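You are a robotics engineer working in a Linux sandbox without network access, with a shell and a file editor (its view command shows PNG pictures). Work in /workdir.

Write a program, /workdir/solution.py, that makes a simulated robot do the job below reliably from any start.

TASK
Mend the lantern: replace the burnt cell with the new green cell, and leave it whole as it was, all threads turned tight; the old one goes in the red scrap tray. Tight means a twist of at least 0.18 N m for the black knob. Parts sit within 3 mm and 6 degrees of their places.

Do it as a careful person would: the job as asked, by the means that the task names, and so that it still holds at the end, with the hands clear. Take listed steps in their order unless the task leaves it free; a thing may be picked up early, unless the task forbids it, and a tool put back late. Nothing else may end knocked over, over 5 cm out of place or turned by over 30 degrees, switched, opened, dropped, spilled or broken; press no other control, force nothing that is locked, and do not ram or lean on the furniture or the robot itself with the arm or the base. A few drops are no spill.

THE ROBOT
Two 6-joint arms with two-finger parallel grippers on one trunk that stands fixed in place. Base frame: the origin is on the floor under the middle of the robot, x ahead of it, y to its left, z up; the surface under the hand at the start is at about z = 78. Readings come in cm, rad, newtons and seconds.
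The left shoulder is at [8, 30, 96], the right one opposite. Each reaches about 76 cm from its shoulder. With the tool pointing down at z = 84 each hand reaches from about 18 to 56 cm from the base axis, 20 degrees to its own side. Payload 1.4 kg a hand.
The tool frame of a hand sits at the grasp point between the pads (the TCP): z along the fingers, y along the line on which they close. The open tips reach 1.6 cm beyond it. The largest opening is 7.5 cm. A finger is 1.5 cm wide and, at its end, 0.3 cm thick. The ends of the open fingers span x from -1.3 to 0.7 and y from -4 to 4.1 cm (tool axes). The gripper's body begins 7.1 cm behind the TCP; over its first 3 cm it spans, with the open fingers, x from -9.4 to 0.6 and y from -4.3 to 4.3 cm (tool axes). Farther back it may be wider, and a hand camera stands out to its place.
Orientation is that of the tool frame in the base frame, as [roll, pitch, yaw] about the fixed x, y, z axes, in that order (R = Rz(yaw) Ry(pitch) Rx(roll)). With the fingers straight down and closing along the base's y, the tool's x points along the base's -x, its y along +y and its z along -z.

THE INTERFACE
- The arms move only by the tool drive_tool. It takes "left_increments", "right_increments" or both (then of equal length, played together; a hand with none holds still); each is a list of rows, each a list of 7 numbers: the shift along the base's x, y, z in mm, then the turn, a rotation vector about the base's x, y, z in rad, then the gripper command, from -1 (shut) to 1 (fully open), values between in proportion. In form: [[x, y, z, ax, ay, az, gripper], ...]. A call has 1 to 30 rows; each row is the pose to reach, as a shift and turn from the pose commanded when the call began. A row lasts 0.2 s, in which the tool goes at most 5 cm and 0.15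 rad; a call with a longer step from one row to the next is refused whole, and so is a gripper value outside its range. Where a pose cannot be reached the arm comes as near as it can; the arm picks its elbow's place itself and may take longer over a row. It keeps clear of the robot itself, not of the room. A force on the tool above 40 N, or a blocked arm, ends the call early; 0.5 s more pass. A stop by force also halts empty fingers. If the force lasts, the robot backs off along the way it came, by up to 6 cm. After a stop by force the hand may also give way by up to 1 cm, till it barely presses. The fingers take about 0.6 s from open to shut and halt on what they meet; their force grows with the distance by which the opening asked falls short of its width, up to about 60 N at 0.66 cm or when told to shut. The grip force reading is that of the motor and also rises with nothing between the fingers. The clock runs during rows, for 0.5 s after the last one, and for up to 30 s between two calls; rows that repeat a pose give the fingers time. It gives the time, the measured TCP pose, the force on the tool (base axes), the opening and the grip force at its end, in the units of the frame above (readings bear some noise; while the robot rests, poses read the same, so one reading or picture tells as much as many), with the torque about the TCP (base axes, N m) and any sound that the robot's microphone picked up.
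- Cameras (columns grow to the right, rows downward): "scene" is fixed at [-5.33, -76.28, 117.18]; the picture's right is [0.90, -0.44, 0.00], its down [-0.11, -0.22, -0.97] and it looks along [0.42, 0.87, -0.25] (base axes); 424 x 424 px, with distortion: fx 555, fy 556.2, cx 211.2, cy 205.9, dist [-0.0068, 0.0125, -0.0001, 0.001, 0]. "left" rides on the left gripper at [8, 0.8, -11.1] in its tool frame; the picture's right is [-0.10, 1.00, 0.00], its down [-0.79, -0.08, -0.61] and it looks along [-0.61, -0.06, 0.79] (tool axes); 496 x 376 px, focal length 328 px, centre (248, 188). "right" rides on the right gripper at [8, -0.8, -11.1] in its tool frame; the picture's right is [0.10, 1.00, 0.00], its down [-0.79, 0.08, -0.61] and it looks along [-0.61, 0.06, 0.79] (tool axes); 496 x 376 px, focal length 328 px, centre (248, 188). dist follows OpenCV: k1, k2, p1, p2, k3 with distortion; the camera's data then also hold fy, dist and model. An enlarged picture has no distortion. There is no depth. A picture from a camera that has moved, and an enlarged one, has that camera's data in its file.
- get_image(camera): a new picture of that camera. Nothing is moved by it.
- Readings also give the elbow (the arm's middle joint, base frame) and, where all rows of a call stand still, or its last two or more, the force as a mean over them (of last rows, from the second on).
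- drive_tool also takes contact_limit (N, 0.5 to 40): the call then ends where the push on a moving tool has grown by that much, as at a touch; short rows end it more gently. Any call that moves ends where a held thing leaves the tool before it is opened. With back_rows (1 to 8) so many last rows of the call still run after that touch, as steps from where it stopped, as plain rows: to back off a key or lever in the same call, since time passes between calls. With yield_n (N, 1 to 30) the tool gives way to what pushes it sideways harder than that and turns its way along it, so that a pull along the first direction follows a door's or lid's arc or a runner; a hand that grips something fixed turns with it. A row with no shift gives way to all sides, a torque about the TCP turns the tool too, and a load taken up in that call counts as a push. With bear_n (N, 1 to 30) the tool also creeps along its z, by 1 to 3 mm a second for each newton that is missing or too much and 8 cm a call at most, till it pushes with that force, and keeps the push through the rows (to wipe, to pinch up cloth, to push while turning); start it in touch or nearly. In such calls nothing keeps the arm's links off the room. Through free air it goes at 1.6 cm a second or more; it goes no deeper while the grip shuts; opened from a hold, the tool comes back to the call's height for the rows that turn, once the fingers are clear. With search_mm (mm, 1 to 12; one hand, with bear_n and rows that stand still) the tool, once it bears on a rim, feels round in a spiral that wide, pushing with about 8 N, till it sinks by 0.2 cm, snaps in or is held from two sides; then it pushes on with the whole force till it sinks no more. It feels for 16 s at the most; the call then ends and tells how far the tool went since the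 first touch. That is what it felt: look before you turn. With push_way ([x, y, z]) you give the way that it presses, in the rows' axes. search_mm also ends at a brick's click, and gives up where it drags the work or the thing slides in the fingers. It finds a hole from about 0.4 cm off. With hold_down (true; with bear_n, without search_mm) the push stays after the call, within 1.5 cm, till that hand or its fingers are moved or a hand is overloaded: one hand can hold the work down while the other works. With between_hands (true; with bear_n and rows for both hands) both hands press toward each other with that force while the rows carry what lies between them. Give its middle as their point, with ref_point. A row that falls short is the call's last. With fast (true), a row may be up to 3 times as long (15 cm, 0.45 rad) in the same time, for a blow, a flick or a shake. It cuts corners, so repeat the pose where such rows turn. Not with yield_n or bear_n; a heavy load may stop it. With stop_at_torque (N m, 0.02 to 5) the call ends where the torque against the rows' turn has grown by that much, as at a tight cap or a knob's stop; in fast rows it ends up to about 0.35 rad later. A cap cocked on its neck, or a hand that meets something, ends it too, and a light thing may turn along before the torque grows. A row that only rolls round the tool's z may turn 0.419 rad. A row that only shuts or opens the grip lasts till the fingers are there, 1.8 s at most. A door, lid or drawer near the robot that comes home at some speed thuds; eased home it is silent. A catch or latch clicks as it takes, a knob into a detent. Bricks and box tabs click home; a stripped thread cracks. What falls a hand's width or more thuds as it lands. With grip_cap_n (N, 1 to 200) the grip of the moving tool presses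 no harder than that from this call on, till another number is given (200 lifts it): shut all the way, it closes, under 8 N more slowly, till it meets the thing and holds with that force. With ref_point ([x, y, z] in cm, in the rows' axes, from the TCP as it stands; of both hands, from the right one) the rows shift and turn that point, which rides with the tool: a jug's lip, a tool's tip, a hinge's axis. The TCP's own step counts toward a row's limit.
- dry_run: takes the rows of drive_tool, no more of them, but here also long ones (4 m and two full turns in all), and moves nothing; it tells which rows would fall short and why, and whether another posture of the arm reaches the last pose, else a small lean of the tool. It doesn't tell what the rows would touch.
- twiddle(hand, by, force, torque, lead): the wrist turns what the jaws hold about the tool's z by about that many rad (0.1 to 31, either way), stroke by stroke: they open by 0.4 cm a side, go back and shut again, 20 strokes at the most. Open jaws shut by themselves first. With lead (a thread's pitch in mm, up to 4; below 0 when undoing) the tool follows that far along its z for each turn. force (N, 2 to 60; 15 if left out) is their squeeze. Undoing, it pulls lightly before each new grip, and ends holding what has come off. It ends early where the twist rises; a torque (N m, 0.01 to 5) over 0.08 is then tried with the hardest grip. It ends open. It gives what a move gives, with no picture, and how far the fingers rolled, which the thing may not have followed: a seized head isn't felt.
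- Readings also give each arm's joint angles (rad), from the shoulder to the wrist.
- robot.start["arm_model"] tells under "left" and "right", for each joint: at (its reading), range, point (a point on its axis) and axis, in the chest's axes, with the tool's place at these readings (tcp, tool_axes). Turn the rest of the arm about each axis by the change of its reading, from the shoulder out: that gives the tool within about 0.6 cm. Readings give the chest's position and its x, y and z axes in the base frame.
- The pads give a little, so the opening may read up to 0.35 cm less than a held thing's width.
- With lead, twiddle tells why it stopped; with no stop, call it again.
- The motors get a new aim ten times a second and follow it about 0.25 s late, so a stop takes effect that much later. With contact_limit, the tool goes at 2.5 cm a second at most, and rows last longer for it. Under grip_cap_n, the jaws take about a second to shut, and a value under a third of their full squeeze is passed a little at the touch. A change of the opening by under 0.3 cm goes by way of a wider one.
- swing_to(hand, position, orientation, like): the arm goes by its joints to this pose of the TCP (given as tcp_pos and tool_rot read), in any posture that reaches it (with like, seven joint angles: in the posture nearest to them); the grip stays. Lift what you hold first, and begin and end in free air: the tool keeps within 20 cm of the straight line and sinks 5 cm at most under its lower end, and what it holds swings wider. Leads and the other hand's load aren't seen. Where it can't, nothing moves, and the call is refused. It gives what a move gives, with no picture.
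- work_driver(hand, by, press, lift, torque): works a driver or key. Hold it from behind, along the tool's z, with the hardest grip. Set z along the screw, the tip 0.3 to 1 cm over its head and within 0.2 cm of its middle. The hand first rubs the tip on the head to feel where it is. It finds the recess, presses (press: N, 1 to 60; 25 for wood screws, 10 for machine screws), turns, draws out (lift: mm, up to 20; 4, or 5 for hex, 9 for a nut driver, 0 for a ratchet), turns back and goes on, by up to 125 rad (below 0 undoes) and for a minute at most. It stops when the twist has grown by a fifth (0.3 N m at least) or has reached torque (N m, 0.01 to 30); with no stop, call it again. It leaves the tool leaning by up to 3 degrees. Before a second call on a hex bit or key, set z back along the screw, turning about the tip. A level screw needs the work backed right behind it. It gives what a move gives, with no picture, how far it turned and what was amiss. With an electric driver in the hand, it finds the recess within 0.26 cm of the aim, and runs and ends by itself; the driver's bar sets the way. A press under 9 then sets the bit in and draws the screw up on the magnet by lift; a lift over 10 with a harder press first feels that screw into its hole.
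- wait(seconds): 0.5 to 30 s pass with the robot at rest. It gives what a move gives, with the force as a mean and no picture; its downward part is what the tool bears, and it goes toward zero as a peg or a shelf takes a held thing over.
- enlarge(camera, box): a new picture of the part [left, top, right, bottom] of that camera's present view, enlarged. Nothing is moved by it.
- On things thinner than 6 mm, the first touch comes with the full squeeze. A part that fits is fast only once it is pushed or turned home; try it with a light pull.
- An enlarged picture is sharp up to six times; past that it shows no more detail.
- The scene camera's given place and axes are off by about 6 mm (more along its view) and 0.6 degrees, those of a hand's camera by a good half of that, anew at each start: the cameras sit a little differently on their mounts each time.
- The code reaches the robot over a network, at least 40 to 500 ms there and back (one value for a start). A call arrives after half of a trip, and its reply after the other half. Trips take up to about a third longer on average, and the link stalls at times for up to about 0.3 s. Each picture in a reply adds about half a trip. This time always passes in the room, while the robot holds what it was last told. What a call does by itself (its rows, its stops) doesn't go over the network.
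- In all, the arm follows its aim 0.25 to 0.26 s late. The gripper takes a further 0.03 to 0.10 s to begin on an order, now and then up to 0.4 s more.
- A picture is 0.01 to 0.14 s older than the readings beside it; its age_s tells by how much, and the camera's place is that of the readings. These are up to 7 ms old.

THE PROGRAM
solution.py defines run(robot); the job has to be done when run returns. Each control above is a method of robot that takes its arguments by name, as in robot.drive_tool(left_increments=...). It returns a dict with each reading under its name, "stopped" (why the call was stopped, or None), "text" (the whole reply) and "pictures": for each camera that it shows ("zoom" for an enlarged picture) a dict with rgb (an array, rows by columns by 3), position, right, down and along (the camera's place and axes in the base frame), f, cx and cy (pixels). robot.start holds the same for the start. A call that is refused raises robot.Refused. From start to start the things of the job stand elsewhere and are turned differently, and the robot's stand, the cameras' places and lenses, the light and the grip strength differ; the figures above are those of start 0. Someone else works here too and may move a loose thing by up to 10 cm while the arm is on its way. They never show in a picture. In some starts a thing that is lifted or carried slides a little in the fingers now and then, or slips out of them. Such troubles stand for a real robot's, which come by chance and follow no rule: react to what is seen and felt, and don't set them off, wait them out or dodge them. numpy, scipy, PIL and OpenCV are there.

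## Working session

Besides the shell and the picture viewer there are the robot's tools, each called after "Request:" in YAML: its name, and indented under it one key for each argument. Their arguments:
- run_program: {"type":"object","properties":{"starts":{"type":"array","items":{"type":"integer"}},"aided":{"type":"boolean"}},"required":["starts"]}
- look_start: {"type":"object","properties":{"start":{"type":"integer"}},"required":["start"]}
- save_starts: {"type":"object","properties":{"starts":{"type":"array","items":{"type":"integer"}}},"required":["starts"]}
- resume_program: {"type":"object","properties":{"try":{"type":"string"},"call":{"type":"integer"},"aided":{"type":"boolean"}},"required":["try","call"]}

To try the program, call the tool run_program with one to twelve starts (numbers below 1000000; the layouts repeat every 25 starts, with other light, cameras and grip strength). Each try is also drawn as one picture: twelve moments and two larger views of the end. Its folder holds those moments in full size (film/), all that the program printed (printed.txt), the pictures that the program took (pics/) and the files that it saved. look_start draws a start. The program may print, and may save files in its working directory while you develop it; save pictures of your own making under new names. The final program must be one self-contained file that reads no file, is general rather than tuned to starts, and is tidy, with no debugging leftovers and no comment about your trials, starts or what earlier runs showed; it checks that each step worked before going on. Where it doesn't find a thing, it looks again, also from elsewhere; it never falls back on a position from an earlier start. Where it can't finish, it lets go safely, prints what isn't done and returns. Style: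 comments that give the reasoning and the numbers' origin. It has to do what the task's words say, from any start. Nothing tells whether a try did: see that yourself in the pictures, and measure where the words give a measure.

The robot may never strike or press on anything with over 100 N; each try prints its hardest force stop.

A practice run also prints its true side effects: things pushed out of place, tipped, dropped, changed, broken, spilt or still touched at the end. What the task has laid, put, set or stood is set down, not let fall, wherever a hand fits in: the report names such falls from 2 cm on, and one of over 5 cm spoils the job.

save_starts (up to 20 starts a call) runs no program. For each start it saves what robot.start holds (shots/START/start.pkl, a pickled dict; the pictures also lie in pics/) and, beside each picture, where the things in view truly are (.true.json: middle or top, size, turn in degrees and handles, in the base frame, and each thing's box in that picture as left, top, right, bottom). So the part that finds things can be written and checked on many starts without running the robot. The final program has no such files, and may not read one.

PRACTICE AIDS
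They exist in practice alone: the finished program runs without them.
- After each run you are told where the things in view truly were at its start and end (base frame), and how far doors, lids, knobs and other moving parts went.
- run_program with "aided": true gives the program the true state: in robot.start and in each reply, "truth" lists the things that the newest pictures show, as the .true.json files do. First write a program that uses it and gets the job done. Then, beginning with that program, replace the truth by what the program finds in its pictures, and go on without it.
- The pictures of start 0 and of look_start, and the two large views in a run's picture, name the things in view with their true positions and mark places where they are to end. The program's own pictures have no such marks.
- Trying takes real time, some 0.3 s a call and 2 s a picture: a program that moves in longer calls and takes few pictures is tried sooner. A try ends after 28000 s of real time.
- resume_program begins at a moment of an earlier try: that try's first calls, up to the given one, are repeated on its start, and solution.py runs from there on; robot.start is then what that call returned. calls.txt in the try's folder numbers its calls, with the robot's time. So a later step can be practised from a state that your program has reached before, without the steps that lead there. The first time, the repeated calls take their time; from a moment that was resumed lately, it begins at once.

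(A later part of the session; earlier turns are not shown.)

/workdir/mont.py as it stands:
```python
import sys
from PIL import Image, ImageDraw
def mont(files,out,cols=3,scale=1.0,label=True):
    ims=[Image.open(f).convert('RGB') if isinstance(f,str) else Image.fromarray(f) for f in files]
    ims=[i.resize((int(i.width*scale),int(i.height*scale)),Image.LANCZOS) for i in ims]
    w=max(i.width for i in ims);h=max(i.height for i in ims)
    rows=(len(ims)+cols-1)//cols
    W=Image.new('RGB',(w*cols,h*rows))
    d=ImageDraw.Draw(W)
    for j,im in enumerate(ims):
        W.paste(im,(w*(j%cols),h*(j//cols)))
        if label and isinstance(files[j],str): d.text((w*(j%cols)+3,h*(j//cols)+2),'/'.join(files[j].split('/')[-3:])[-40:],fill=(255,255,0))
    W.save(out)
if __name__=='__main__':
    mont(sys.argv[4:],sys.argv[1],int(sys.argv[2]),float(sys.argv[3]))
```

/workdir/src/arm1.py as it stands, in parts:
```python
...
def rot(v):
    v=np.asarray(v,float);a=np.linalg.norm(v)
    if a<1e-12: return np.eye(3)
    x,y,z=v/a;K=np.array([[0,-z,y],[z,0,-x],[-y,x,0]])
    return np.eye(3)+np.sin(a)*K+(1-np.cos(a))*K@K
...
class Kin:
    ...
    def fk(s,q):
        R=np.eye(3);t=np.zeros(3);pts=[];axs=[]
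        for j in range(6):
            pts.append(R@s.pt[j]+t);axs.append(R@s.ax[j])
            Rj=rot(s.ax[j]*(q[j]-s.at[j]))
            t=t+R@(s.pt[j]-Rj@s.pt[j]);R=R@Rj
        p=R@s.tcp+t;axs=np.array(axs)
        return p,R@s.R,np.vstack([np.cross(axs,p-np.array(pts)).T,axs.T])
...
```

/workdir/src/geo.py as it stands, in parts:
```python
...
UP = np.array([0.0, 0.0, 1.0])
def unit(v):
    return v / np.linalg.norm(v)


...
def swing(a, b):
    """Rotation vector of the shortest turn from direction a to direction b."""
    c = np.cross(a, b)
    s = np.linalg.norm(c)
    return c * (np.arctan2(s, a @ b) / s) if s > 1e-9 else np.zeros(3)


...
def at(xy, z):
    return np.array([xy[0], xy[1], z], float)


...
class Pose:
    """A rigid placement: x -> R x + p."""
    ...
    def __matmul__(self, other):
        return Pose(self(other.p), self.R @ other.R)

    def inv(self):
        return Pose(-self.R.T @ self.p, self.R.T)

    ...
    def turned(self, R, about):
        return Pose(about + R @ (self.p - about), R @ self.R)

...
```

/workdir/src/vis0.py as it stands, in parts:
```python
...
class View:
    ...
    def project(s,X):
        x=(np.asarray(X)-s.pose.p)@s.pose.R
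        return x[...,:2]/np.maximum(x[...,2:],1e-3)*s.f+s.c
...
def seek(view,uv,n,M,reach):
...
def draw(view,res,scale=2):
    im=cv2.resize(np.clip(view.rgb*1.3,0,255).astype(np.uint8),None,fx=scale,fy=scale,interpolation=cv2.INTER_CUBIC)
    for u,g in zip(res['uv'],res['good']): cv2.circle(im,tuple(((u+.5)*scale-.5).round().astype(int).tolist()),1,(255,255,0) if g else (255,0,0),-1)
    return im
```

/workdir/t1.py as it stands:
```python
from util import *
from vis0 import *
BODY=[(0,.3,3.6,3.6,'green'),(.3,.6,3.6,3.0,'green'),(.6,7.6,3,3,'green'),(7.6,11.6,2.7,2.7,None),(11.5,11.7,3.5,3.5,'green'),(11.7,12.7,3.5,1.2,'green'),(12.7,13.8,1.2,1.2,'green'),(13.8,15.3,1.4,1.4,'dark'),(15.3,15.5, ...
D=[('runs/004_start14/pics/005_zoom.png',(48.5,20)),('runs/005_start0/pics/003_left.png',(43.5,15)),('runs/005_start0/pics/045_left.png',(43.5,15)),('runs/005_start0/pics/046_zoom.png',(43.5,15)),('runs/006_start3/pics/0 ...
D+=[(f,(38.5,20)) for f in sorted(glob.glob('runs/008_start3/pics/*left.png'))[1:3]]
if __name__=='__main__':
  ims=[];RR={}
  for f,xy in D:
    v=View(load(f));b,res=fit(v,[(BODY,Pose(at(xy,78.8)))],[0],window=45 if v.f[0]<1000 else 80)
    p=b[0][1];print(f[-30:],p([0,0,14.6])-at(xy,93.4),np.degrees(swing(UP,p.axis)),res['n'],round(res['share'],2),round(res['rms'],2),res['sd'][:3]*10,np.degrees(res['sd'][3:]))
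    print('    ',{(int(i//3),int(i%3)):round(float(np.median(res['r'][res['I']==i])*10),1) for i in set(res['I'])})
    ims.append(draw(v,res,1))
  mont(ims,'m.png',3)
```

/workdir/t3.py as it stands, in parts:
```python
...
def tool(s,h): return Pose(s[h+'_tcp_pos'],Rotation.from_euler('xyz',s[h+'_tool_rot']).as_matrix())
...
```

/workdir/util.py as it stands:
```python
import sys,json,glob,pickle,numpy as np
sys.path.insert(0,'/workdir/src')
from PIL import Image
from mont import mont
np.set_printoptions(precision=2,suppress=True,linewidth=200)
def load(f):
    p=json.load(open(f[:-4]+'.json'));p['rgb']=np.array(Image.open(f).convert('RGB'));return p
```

```bash
cd /workdir; cat > t6.py <<'E'
from util import *
from vis0 import *
from arm1 import Kin
from scipy.optimize import least_squares
ALL=pickle.load(open('all010b.pkl','rb'))
for st,(s,L,rows) in ALL.items():
    K=Kin(s['arm_model']['left'],np.array([0,0,96.]))
    for o in rows:
        o['m']=o['view'].read.inv()@o['pose'];o['mount']=o['T'].inv()@o['view'].read
    def grav(q):
        R=np.eye(3);t=np.zeros(3);pts=[];axs=[]
        for j in range(6):
            pts.append(R@K.pt[j]+t);axs.append(R@K.ax[j]);Rj=rot(K.ax[j]*(q[j]-K.at[j]));t=t+R@(K.pt[j]-Rj@K.pt[j]);R=R@Rj
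        T=Pose(R@K.tcp+t,R@K.R)
        M=[((pts[1]+pts[2])/2,1.4,1),((pts[2]+pts[3])/2,1.0,2),((pts[3]+pts[4])/2,.45,3),(pts[5],.4,4),(T([-3.5,0,-9]),.6,5)]
        return np.array([sum(axs[j]@np.cross((p-pts[j])/100,[0,0,-9.81*m]) for p,m,k in M if k>=j) for j in range(6)])
    for o in rows:o['g']=grav(o['q']);o['d']=np.tanh((o['qc']-o['q'])/.005)
    qm=np.mean([o['q'] for o in rows],0)
    if st==0:print(np.array([o['q'] for o in rows]).T);print(np.array([o['T'].p for o in rows]).T)
    G=dict(off=[.1]*6,mp=[.4]*3,mr=[.01]*3,flex=[.005]*3+[.02]*3,dir=[.005]*6,gain=[.1]*6,base=[1]*3,baser=[.03]*3,world=[.1]*3,tool=[.1]*3,lin=[.03]*9,linr=[.003]*9)
    def resid(v,names,show=False):
        x={k:np.zeros(len(G[k])) for k in G};i=0
        for k in names:x[k]=v[i:i+len(G[k])]*G[k];i+=len(G[k])
        out=[]
        for o in rows:
            p,R,_=K.fk(o['q']+x['off']+x['flex']*o['g']+x['dir']*o['d']+x['gain']*(o['q']-qm))
            d=p-[40,15,90]
            p=p+x['lin'].reshape(3,3)@d;R=rot(x['linr'].reshape(3,3)@d)@R
            C=Pose(x['base']).__matmul__(Pose(p,rot(x['world'])@R@rot(x['tool'])).turned(rot(x['baser']),np.array([6,30,96.])))@o['mount']@Pose(x['mp'],rot(x['mr']));P=C@o['m']
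            out.append(np.r_[P([0,0,9])-at(L[:2],87.8),np.degrees(swing(UP,P.axis))[:2]])
        out=np.array(out)
        if show:return out,x
        return np.r_[(out/[.1,.1,.1,.3,.3]).ravel(),v]
    for names in('mp mr off','mp mr off base baser','mp mr off flex dir','mp mr off gain','mp mr off gain flex dir','mp mr world tool base','mp mr world tool base flex dir','mp mr world tool base lin linr','mp mr off world tool base baser flex dir'):
        names=names.split();o_=least_squares(resid,np.zeros(sum(len(G[k]) for k in names)),args=(names,));r,x=resid(o_.x,names,True)
        print(st,int(2*o_.cost),'rms',np.sqrt((r**2).mean(0)),*[f"{k}{x[k] if k in('mp','base','gain') else np.degrees(x[k]).round(1)}" for k in names if 'lin' not in k and k!='dir'])
E
python3 t6.py
```

```text
[[ 0.34  0.34  0.36  0.36  0.3   0.26  0.27  0.03  0.02  0.02  0.33  0.33  0.34  0.7   0.71  0.5   0.47  0.43  0.36  0.32  0.34]
 [-0.19 -0.19  0.33  0.33  0.37  0.47  0.57  0.35 -0.07 -0.07 -0.37 -0.37 -0.17 -0.12  0.27  0.48  0.41  0.34  0.33 -0.13 -0.18]
 [ 2.1   2.1   1.44  1.44  1.38  1.25  1.09  1.56  2.15  2.15  2.48  2.48  2.1   2.2   1.64  1.21  1.35  1.42  1.44  1.78  2.09]
 [ 0.88  0.88  1.37  1.37  1.39  1.39  1.37  1.17  0.71  0.71  0.42  0.42  0.88  0.69  1.16  1.39  1.41  1.37  1.37  1.34  0.88]
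 [ 1.55  1.55  1.58  1.58  1.57  1.57  1.57  1.24  1.18  1.18  1.54  1.54  1.56  1.95  1.91  1.58  1.57  1.57  1.58  1.56  1.56]
 [-0.04 -0.04 -0.02 -0.02 -0.6  -1.16 -1.6  -1.38 -0.82 -0.82 -0.04 -0.04 -0.04  0.77  1.37  1.61  1.14  0.57 -0.03 -0.05 -0.03]]
[[ 30.85  30.85  35.42  35.42  38.49  44.    49.65  42.6   35.92  35.92  31.13  31.13  30.83  30.17  33.36  39.86  35.53  34.44  35.43  27.65  30.93]
 [ 21.14  21.14  19.14  19.14  22.57  24.02  22.58  27.35  26.11  26.11  21.01  21.01  21.1   13.89   8.33   6.74  10.39  14.37  19.33  22.7   21.18]
 [ 95.35  95.35  98.01  98.01  98.05  97.96  98.33  93.81  92.25  92.25  90.93  90.93  95.03  92.01  94.34  98.26  97.68  98.07  98.03 101.83  95.39]]
0 2279 rms [0.41 0.3  0.82 0.79 0.84] mp[0.44 1.   0.66] mr[1.5 0.  0. ] off[-2.3  4.3 -3.4  6.2 -0.9  1.3]
0 282 rms [0.08 0.11 0.09 0.43 0.84] mp[0.41 0.25 0.14] mr[ 0.4  0.1 -0.1] off[-2.3 -1.8  2.   6.4 -1.   0.7] base[ 3.05 -1.11  0.18] baser[0.9 1.6 0.2]
0 472 rms [0.21 0.2  0.15 0.57 0.77] mp[0.49 0.29 0.86] mr[ 0.4  0.1 -0.2] off[ -2.4   9.  -11.2   8.5  -0.8  -0.1] flex[-0.  -0.5  0.9  0.1  0.5  0.1]
0 226 rms [0.1  0.12 0.13 0.36 0.63] mp[ 0.48 -0.07  0.27] mr[-0.   0.1 -0.1] off[-2.1  7.9 -8.2  8.9 -0.7  0.2] gain[-0.1  -0.05  0.03  0.02 -0.04  0.  ]
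0 185 rms [0.09 0.06 0.12 0.37 0.6 ] mp[ 0.47 -0.    0.37] mr[-0.   0.1 -0.1] off[ -2.2   6.6 -10.    9.1  -0.7  -0. ] gain[-0.08 -0.07  0.04  0.03 -0.05  0.  ] flex[ 0.   0.2  0.4 -0.4 -0.9 -0. ]
0 2180 rms [0.32 0.52 0.69 0.67 1.08] mp[ 0.55 -0.13  0.74] mr[0.  0.4 0.1] world[ 2.7  9.1 -0.7] tool[ 0.4 -0.9 -0.1] base[ 0.2   1.35 -0.09]
0 242 rms [0.12 0.1  0.18 0.31 0.44] mp[ 0.46 -0.99  1.72] mr[0.4 0.2 0. ] world[ 0.6  4.2 -0. ] tool[ 0.  -0.7  0.1] base[2.22 0.68 3.14] flex[-0.  -0.   0.8  1.8  2.2 -0. ]
0 470 rms [0.2  0.15 0.3  0.38 0.51] mp[ 0.45 -0.6  -0.67] mr[0.3 0.2 0.1] world[2.1 8.8 3. ] tool[-0.5 -0.   1.6] base[ 1.22  0.92 -0.99]
0 89 rms [0.07 0.04 0.03 0.23 0.39] mp[ 0.29 -0.37  0.9 ] mr[0.2 0.2 0. ] off[-2.5  0.3 -0.4  7.2 -1.4 -1.9] world[ 0.1 -0.1 -0.5] tool[ 0.2 -0.1 -2.4] base[ 2.29 -0.8   0.78] baser[1.2 2.  0.2] flex[ 0.  -0.1 -0.1  1.7  2.1  0. ]
1 125 rms [0.05 0.07 0.08 0.33 0.5 ] mp[-0.26  0.92  0.15] mr[1.  0.1 0.2] off[ 0.  -0.6  1.2 -0.8  1.   5.5]
1 101 rms [0.05 0.07 0.04 0.22 0.51] mp[-0.27  0.74  0.32] mr[0.8 0.1 0.2] off[ 0.1 -1.7  1.2 -1.2  1.   5.5] base[-0.19  0.02  0.49] baser[ 0.1  1.5 -0. ]
1 57 rms [0.06 0.03 0.06 0.15 0.28] mp[-0.29  0.5   0.57] mr[0.9 0.1 0.2] off[-0.1 -1.3  2.5  0.1  0.9  5.3] flex[-0.   0.1 -0.5  1.7  2.6 -0. ]
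1 46 rms [0.07 0.08 0.05 0.12 0.19] mp[-0.25  0.5   0.25] mr[0.7 0.1 0.2] off[ 0.1 -0.3  0.1  0.2  1.   5.4] gain[-0.02 -0.02 -0.03 -0.05 -0.03  0.  ]
1 26 rms [0.04 0.02 0.05 0.08 0.18] mp[-0.28  0.47  0.31] mr[0.7 0.1 0.2] off[-0.  -0.1  0.2  0.   0.9  5.2] gain[-0.02 -0.01 -0.03 -0.03 -0.03 -0.  ] flex[ 0.  -0.1 -0.   1.   0.7 -0. ]
1 147 rms [0.07 0.1  0.07 0.37 0.52] mp[-0.83  0.66  0.13] mr[-0.3 -0.4 -0. ] world[ 1.  -0.4  1. ] tool[-0.5  1.4 -5.8] base[-0.22  0.33 -0.25]
1 46 rms [0.05 0.04 0.05 0.16 0.21] mp[-0.66  0.24  0.76] mr[-0.1 -0.3 -0.1] world[ 1.   0.4 -0.2] tool[-0.4  0.9 -5.5] base[-0.62  0.45  0.05] flex[ 0.  -0.  -0.2  1.4  2.  -0. ]
1 45 rms [0.05 0.06 0.07 0.2  0.15] mp[-0.37  0.41  0.46] mr[-0.2 -0.2 -0.1] world[ 0.3  1.2 -3.5] tool[ 0.3 -0.1 -7.3] base[-0.24  0.33  0.16]
1 25 rms [0.04 0.02 0.02 0.11 0.17] mp[-0.22  0.14  0.87] mr[-0.1 -0.1 -0. ] off[-0.  -0.5 -0.  -0.8  1.   4.8] world[-0.2  0.3 -0.4] tool[-0.3  0.6 -0.5] base[-0.79  0.11  0.82] baser[0.3 1.5 0. ] flex[ 0.  -0.1 -0.1  1.1  0.9 -0. ]
2 153 rms [0.06 0.11 0.09 0.37 0.54] mp[0.05 0.51 0.14] mr[ 0.8 -0.1 -0. ] off[ 0.3 -0.2  0.7 -0.7  0.3  0.2]
2 134 rms [0.05 0.12 0.06 0.29 0.55] mp[0.04 0.37 0.28] mr[ 0.6 -0.1 -0. ] off[ 0.3 -1.5  0.8 -1.   0.2  0.4] base[-0.16  0.03  0.44] baser[ 0.5  1.6 -0. ]
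2 64 rms [0.06 0.04 0.07 0.2  0.28] mp[-0.01  0.11  0.55] mr[ 0.8 -0.   0. ] off[ 0.3 -1.1  1.2  0.   0.2  0.1] flex[ 0.   0.1 -0.3  1.8  2.6 -0. ]
2 60 rms [0.08 0.11 0.06 0.15 0.17] mp[0.04 0.15 0.19] mr[ 0.5 -0.  -0. ] off[ 0.4 -0.  -0.1  0.1  0.3  0.2] gain[-0.03 -0.02 -0.03 -0.05 -0.04 -0.  ]
2 29 rms [0.05 0.04 0.06 0.14 0.17] mp[0.   0.13 0.18] mr[ 0.5 -0.   0. ] off[ 0.3 -0.9  0.1 -0.1  0.3  0. ] gain[-0.03 -0.04 -0.03 -0.04 -0.04 -0.  ] flex[-0.   0.1 -0.1  0.8  0.5 -0. ]
2 149 rms [0.05 0.11 0.08 0.39 0.55] mp[-0.19  0.39  0.07] mr[-0.2 -0.1  0. ] world[ 0.2 -0.5  1.3] tool[-0.   1.2 -0.2] base[-0.06 -0.14 -0.29]
2 52 rms [0.06 0.05 0.06 0.21 0.21] mp[-0.03 -0.08  0.65] mr[ 0. -0.  0.] world[ 0.3  0.1 -0. ] tool[-0.   0.7 -0.1] base[-0.4  -0.04  0.13] flex[ 0.   0.  -0.2  1.8  2.3  0. ]
2 53 rms [0.05 0.08 0.07 0.19 0.21] mp[0.12 0.1  0.5 ] mr[-0.1  0.   0. ] world[ 1.   1.7 -1.7] tool[ 0.8 -0.4 -1.6] base[-0.28 -0.06  0.26]
2 36 rms [0.04 0.04 0.04 0.16 0.19] mp[-0.01 -0.24  0.88] mr[ 0.1 -0.   0. ] off[ 0.2 -0.3 -0.4 -1.4  0.1  0.5] world[0.1 0.5 0.1] tool[0.1 0.3 0.3] base[-0.75  0.17  1.12] baser[ 0.6  1.4 -0. ] flex[-0.  -0.  -0.   1.4  1.3  0. ]
8 418 rms [0.16 0.14 0.3  0.41 0.56] mp[0.28 0.83 0.74] mr[ 1.5  0.2 -0. ] off[-0.1  1.4 -0.9  1.9 -0.  -0.1]
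8 135 rms [0.07 0.08 0.06 0.27 0.58] mp[0.24 0.53 0.54] mr[1.  0.2 0. ] off[-0.2 -1.6  1.6  1.5 -0.   0. ] base[ 1.2  -0.31  0.43] baser[0.3 1.4 0. ]
8 82 rms [0.08 0.09 0.05 0.25 0.24] mp[0.25 0.33 1.06] mr[1.  0.2 0. ] off[-0.3  2.7 -3.8  3.2 -0.2 -0.5] flex[-0.  -0.1  0.2  0.9  1.1 -0. ]
8 43 rms [0.05 0.08 0.07 0.14 0.16] mp[0.25 0.19 0.63] mr[0.7 0.2 0. ] off[-0.1  3.  -3.2  3.4 -0.  -0.1] gain[-0.06 -0.03 -0.   -0.01 -0.04  0.  ]
8 27 rms [0.04 0.03 0.05 0.12 0.14] mp[0.23 0.2  0.65] mr[0.7 0.2 0.1] off[-0.2  2.4 -4.1  3.3 -0.1 -0.4] gain[-0.05 -0.04 -0.   -0.01 -0.04 -0.  ] flex[-0.   0.1  0.2  0.1 -0.3 -0. ]
8 413 rms [0.13 0.25 0.26 0.24 0.62] mp[0.24 0.31 0.61] mr[-0.2  0.1  0.1] world[ 0.7  3.2 -0. ] tool[-0.1  0.8 -0.1] base[-0.12  0.1  -0.27]
8 39 rms [0.04 0.04 0.05 0.1  0.14] mp[ 0.3  -0.3   1.35] mr[0.1 0.2 0. ] world[ 0.2  1.5 -0.1] tool[-0.2  0.7  0.4] base[0.47 0.02 1.29] flex[-0.  -0.   0.2  1.4  1.8  0. ]
8 66 rms [0.1  0.08 0.09 0.11 0.14] mp[ 0.31 -0.14  0.47] mr[ 0.1  0.2 -0. ] world[1.2 3.7 0. ] tool[ 0.2  0.1 -0.7] base[ 0.35  0.24 -0.11]
8 29 rms [0.04 0.04 0.02 0.11 0.14] mp[ 0.2  -0.16  1.15] mr[ 0.1  0.1 -0. ] off[-0.3 -0.5  0.2  2.  -0.2 -1.4] world[-0.1  0.1 -0.3] tool[-0.2  0.6 -1.2] base[ 0.64 -0.16  0.91] baser[0.6 1.7 0. ] flex[ 0.  -0.1 -0.1  1.3  1.1 -0. ]
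```

```bash
cd /workdir; cat > t7.py <<'E'
from util import *
from vis0 import *
from t3 import tool
ims=[]
for st in range(0,24):
    s=pickle.load(open(f'shots/{st}/start.pkl','rb'));v=View(s['pictures']['left']);T=tool(s,'left')
    im=cv2.resize(np.clip(v.rgb*1.5,0,255).astype(np.uint8),None,fx=2,fy=2,interpolation=cv2.INTER_CUBIC)
    for sg in(-1,1):
        for P in[(x,sg*3.75,z) for x,z in((0,1.6),(0,0),(.7,0),(-1.3,0),(.6,-3))]:
            cv2.circle(im,tuple((v.project(T(P))*2+.5).round().astype(int).tolist()),2,(255,0,0),-1)
    ims.append(im[220:480,240:760])
mont(ims[:15],'m.png',3,1)
E
python3 t7.py
```

```text
(no output)
```

View /workdir/m.png

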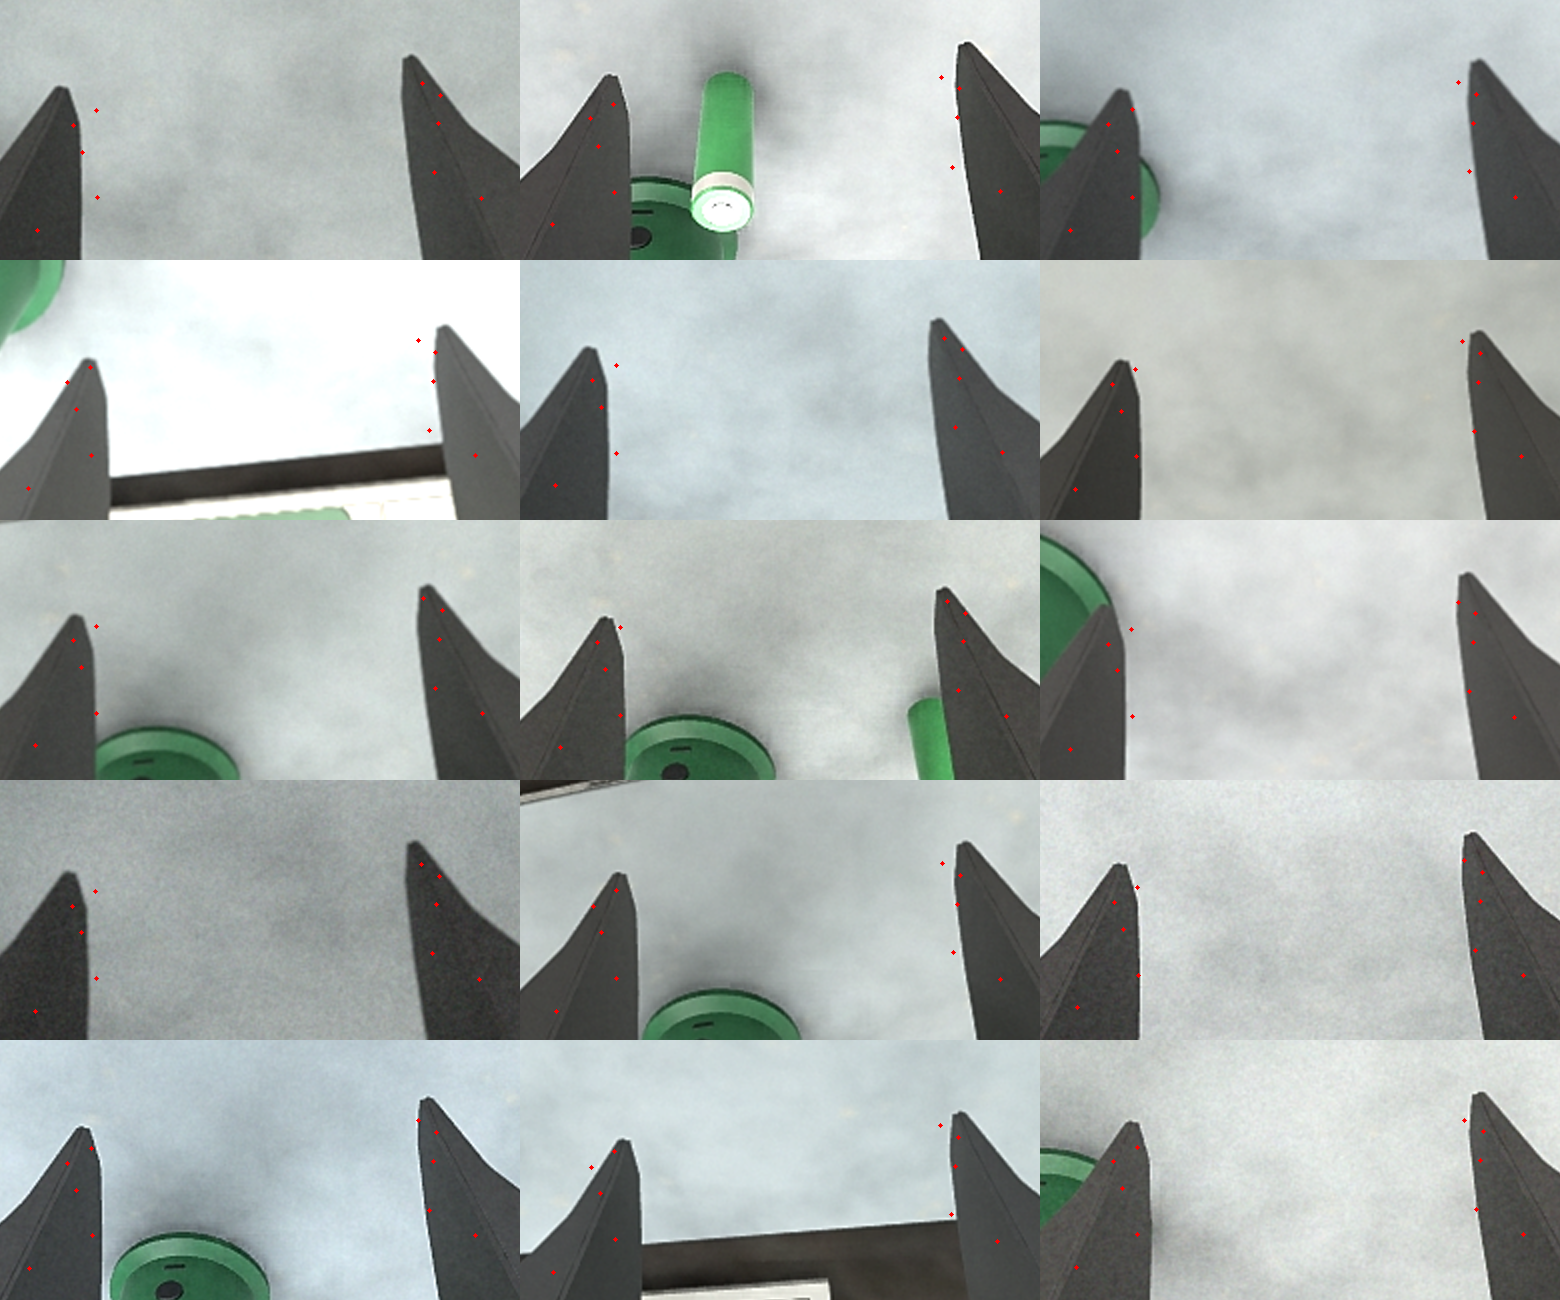

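```bash
cd /workdir; cat > t8.py <<'E'
from util import *
from vis0 import *
from t3 import tool
from scipy.optimize import least_squares
V=np.array([[.3,1.1,-.2],[-.5,.25,1.6],[-.7,0,1.6],[-1.5,0,.4],[-3.4,0,-2.2]]);V0=V.copy()
def pts(V,gap):
    X=[];T=[]
    for sg in(-1,1):
        W=(V+[0,gap/2,0])*[1,sg,1]
        for i,n in enumerate((12,3,6,12)):
            t=np.linspace(.15,.85,n)[:,None] if n>3 else np.array([[.35],[.5],[.65]])
            X.append(W[i]+(W[i+1]-W[i])*t);T.append(np.tile(unit(W[i+1]-W[i])*-sg,(n,1)))
    return np.vstack(X),np.vstack(T)
D=[]
for st in range(30):
  for h in('left','right'):
    s=pickle.load(open(f'shots/{st}/start.pkl','rb'));v=View(s['pictures'][h]);T=tool(s,h)
    D.append(dict(st=st,h=h,v=v,M=T.inv()@v.read,gap=s[h+'_finger_gap'],x=np.zeros(6)))
def proj(d,x,X):
    d['v'].pose=d['M']@Pose(x[:3],rot(x[3:]));return d['v'].project(X)
sig=np.r_[[.25]*3,[.006]*3]
for it in range(5):
    H=np.zeros((15,15));g=np.zeros(15);rr=[]
    for d in D:
        X,T=pts(V,d['gap']);x=d['x']
        for reach in((16,12,8,5,3) if it<2 else (4,3,2)):
            uv=proj(d,x,X);t=proj(d,x,X+T*.01)-uv;n=t[:,::-1]*[1,-1];n/=np.linalg.norm(n,axis=1)[:,None]
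            off,stn=seek(d['v'],uv,n,np.array(['dark']*len(uv)),reach)
            J=np.array([((proj(d,x+e*1e-4,X)-uv)*n).sum(1)/1e-4 for e in np.eye(6)]).T
            dx=np.zeros(6)
            for sc in(reach,reach/2,max(.5,reach/4)):
                w=np.clip((stn-.03)/.08,0,1)/(1+((off-J@dx)/sc)**2)**2
                A=J.T@(J*w[:,None])+np.diag(1/sig**2);dx=np.linalg.solve(A,J.T@(w*off)-x/sig**2)
            x0=x;x=x+dx
        d['x']=x;r=off-J@dx;d['good']=np.mean((np.abs(r)<.7)&(stn>.08));d['uv']=proj(d,x,X)
        if d['good']<.4:d['x']=x*0;continue
        rr.append(np.sqrt((w*r*r).sum()/w.sum()))
        Jv=np.array([((proj(d,x,pts(V+e.reshape(5,3)*1e-4,d['gap'])[0])-d['uv'])*n).sum(1)/1e-4 for e in np.eye(15)]).T
        B=J.T@(Jv*w[:,None]);H+=Jv.T@(Jv*w[:,None])-B.T@np.linalg.solve(A,B);g+=Jv.T@(w*r)
    sv=np.array([[.02,1,1],[1,1,.001],[1,.05,.001],[1,.05,1],[1,.05,.001]]).ravel()
    V=V+np.linalg.solve(H+np.diag(1/sv**2),g-(V-V0).ravel()/sv**2).reshape(5,3)
    print(len(rr),np.mean(rr),V.round(3).tolist())
Xs=np.array([d['x'] for d in D if d['good']>.4]);print(Xs.mean(0),Xs.std(0)*[1,1,1,57,57,57])
for d in D:
    if d['st'] in(0,1,2,8) and d['h']=='left':
        P=d['M']@Pose(d['x'][:3],rot(d['x'][3:]));print(d['st'],d['x'][:3],np.degrees(d['x'][3:]),d['good'])
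print([round(d['good'],2) for d in D])
ims=[]
for d in D[:8]:
    im=draw(d['v'],dict(uv=d['uv'],good=np.ones(99)),3);ims.append(im[330:660,360:1140])
mont(ims,'m.png',2,1)
E
python3 t8.py
```

```text
29 0.371406250924532 [[0.301, 0.836, 0.456], [0.076, 0.219, 1.6], [-0.254, -0.022, 1.6], [-0.717, -0.028, 1.372], [-3.541, 0.053, -2.2]]
24 0.44571987256231776 [[0.303, 0.532, 0.851], [0.522, 0.131, 1.6], [-0.041, 0.01, 1.6], [-0.78, -0.009, 1.341], [-3.727, 0.087, -2.2]]
34 0.23218301266688413 [[0.3, 0.889, -0.091], [0.68, 0.105, 1.6], [0.217, -0.004, 1.6], [-0.685, -0.035, 1.336], [-3.59, 0.058, -2.2]]
35 0.24608246358780742 [[0.301, 1.029, -1.06], [0.688, 0.135, 1.6], [0.31, 0.002, 1.6], [-0.742, -0.028, 1.34], [-3.628, 0.067, -2.2]]
36 0.22588751745940844 [[0.305, 1.101, -1.823], [0.628, 0.178, 1.6], [0.379, -0.0, 1.6], [-0.816, -0.016, 1.38], [-3.705, 0.078, -2.2]]
[-0.01 -0.02  0.   -0.   -0.    0.  ] [0.2  0.15 0.32 0.07 0.1  0.13]
0 [0.42 0.09 0.07] [-0.07  0.22  0.05] 0.8787878787878788
1 [-0.25  0.2   0.18] [-0.11 -0.12  0.19] 0.8939393939393939
2 [-0.11 -0.02  0.26] [-0.01 -0.07 -0.15] 0.8787878787878788
8 [0.13 0.07 0.52] [-0.04  0.06 -0.05] 0.6818181818181818
[np.float64(0.88), np.float64(0.33), np.float64(0.89), np.float64(0.3), np.float64(0.88), np.float64(0.08), np.float64(0.82), np.float64(0.06), np.float64(0.89), np.float64(0.36), np.float64(0.92), np.float64(0.06), np.float64(0.94), np.float64(0.15), np.float64(0.91), np.float64(0.26), np.float64(0.68), np.float64(0.09), np.float64(0.91), np.float64(0.36), np.float64(0.97), np.float64(0.39), np.float64(0.92), np.float64(0.5), np.float64(0.89), np.float64(0.29), np.float64(0.76), np.float64(0.45), np.float64(0.88), np.float64(0.09), np.float64(0.83), np.float64(0.03), np.float64(0.91), np.float64(0.48), np.float64(0.8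), np.float64(0.14), np.float64(0.82), np.float64(0.0), np.float64(0.94), np.float64(0.41), np.float64(0.95), np.float64(0.02), np.float64(0.83), np.float64(0.5), np.float64(0.94), np.float64(0.39), np.float64(0.89), np.float64(0.36), np.float64(0.92), np.float64(0.48), np.float64(0.94), np.float64(0.39), np.float64(0.89), np.float64(0.23), np.float64(0.83), np.float64(0.06), np.float64(0.82), np.float64(0.03), np.float64(0.91), np.float64(0.23)]
```

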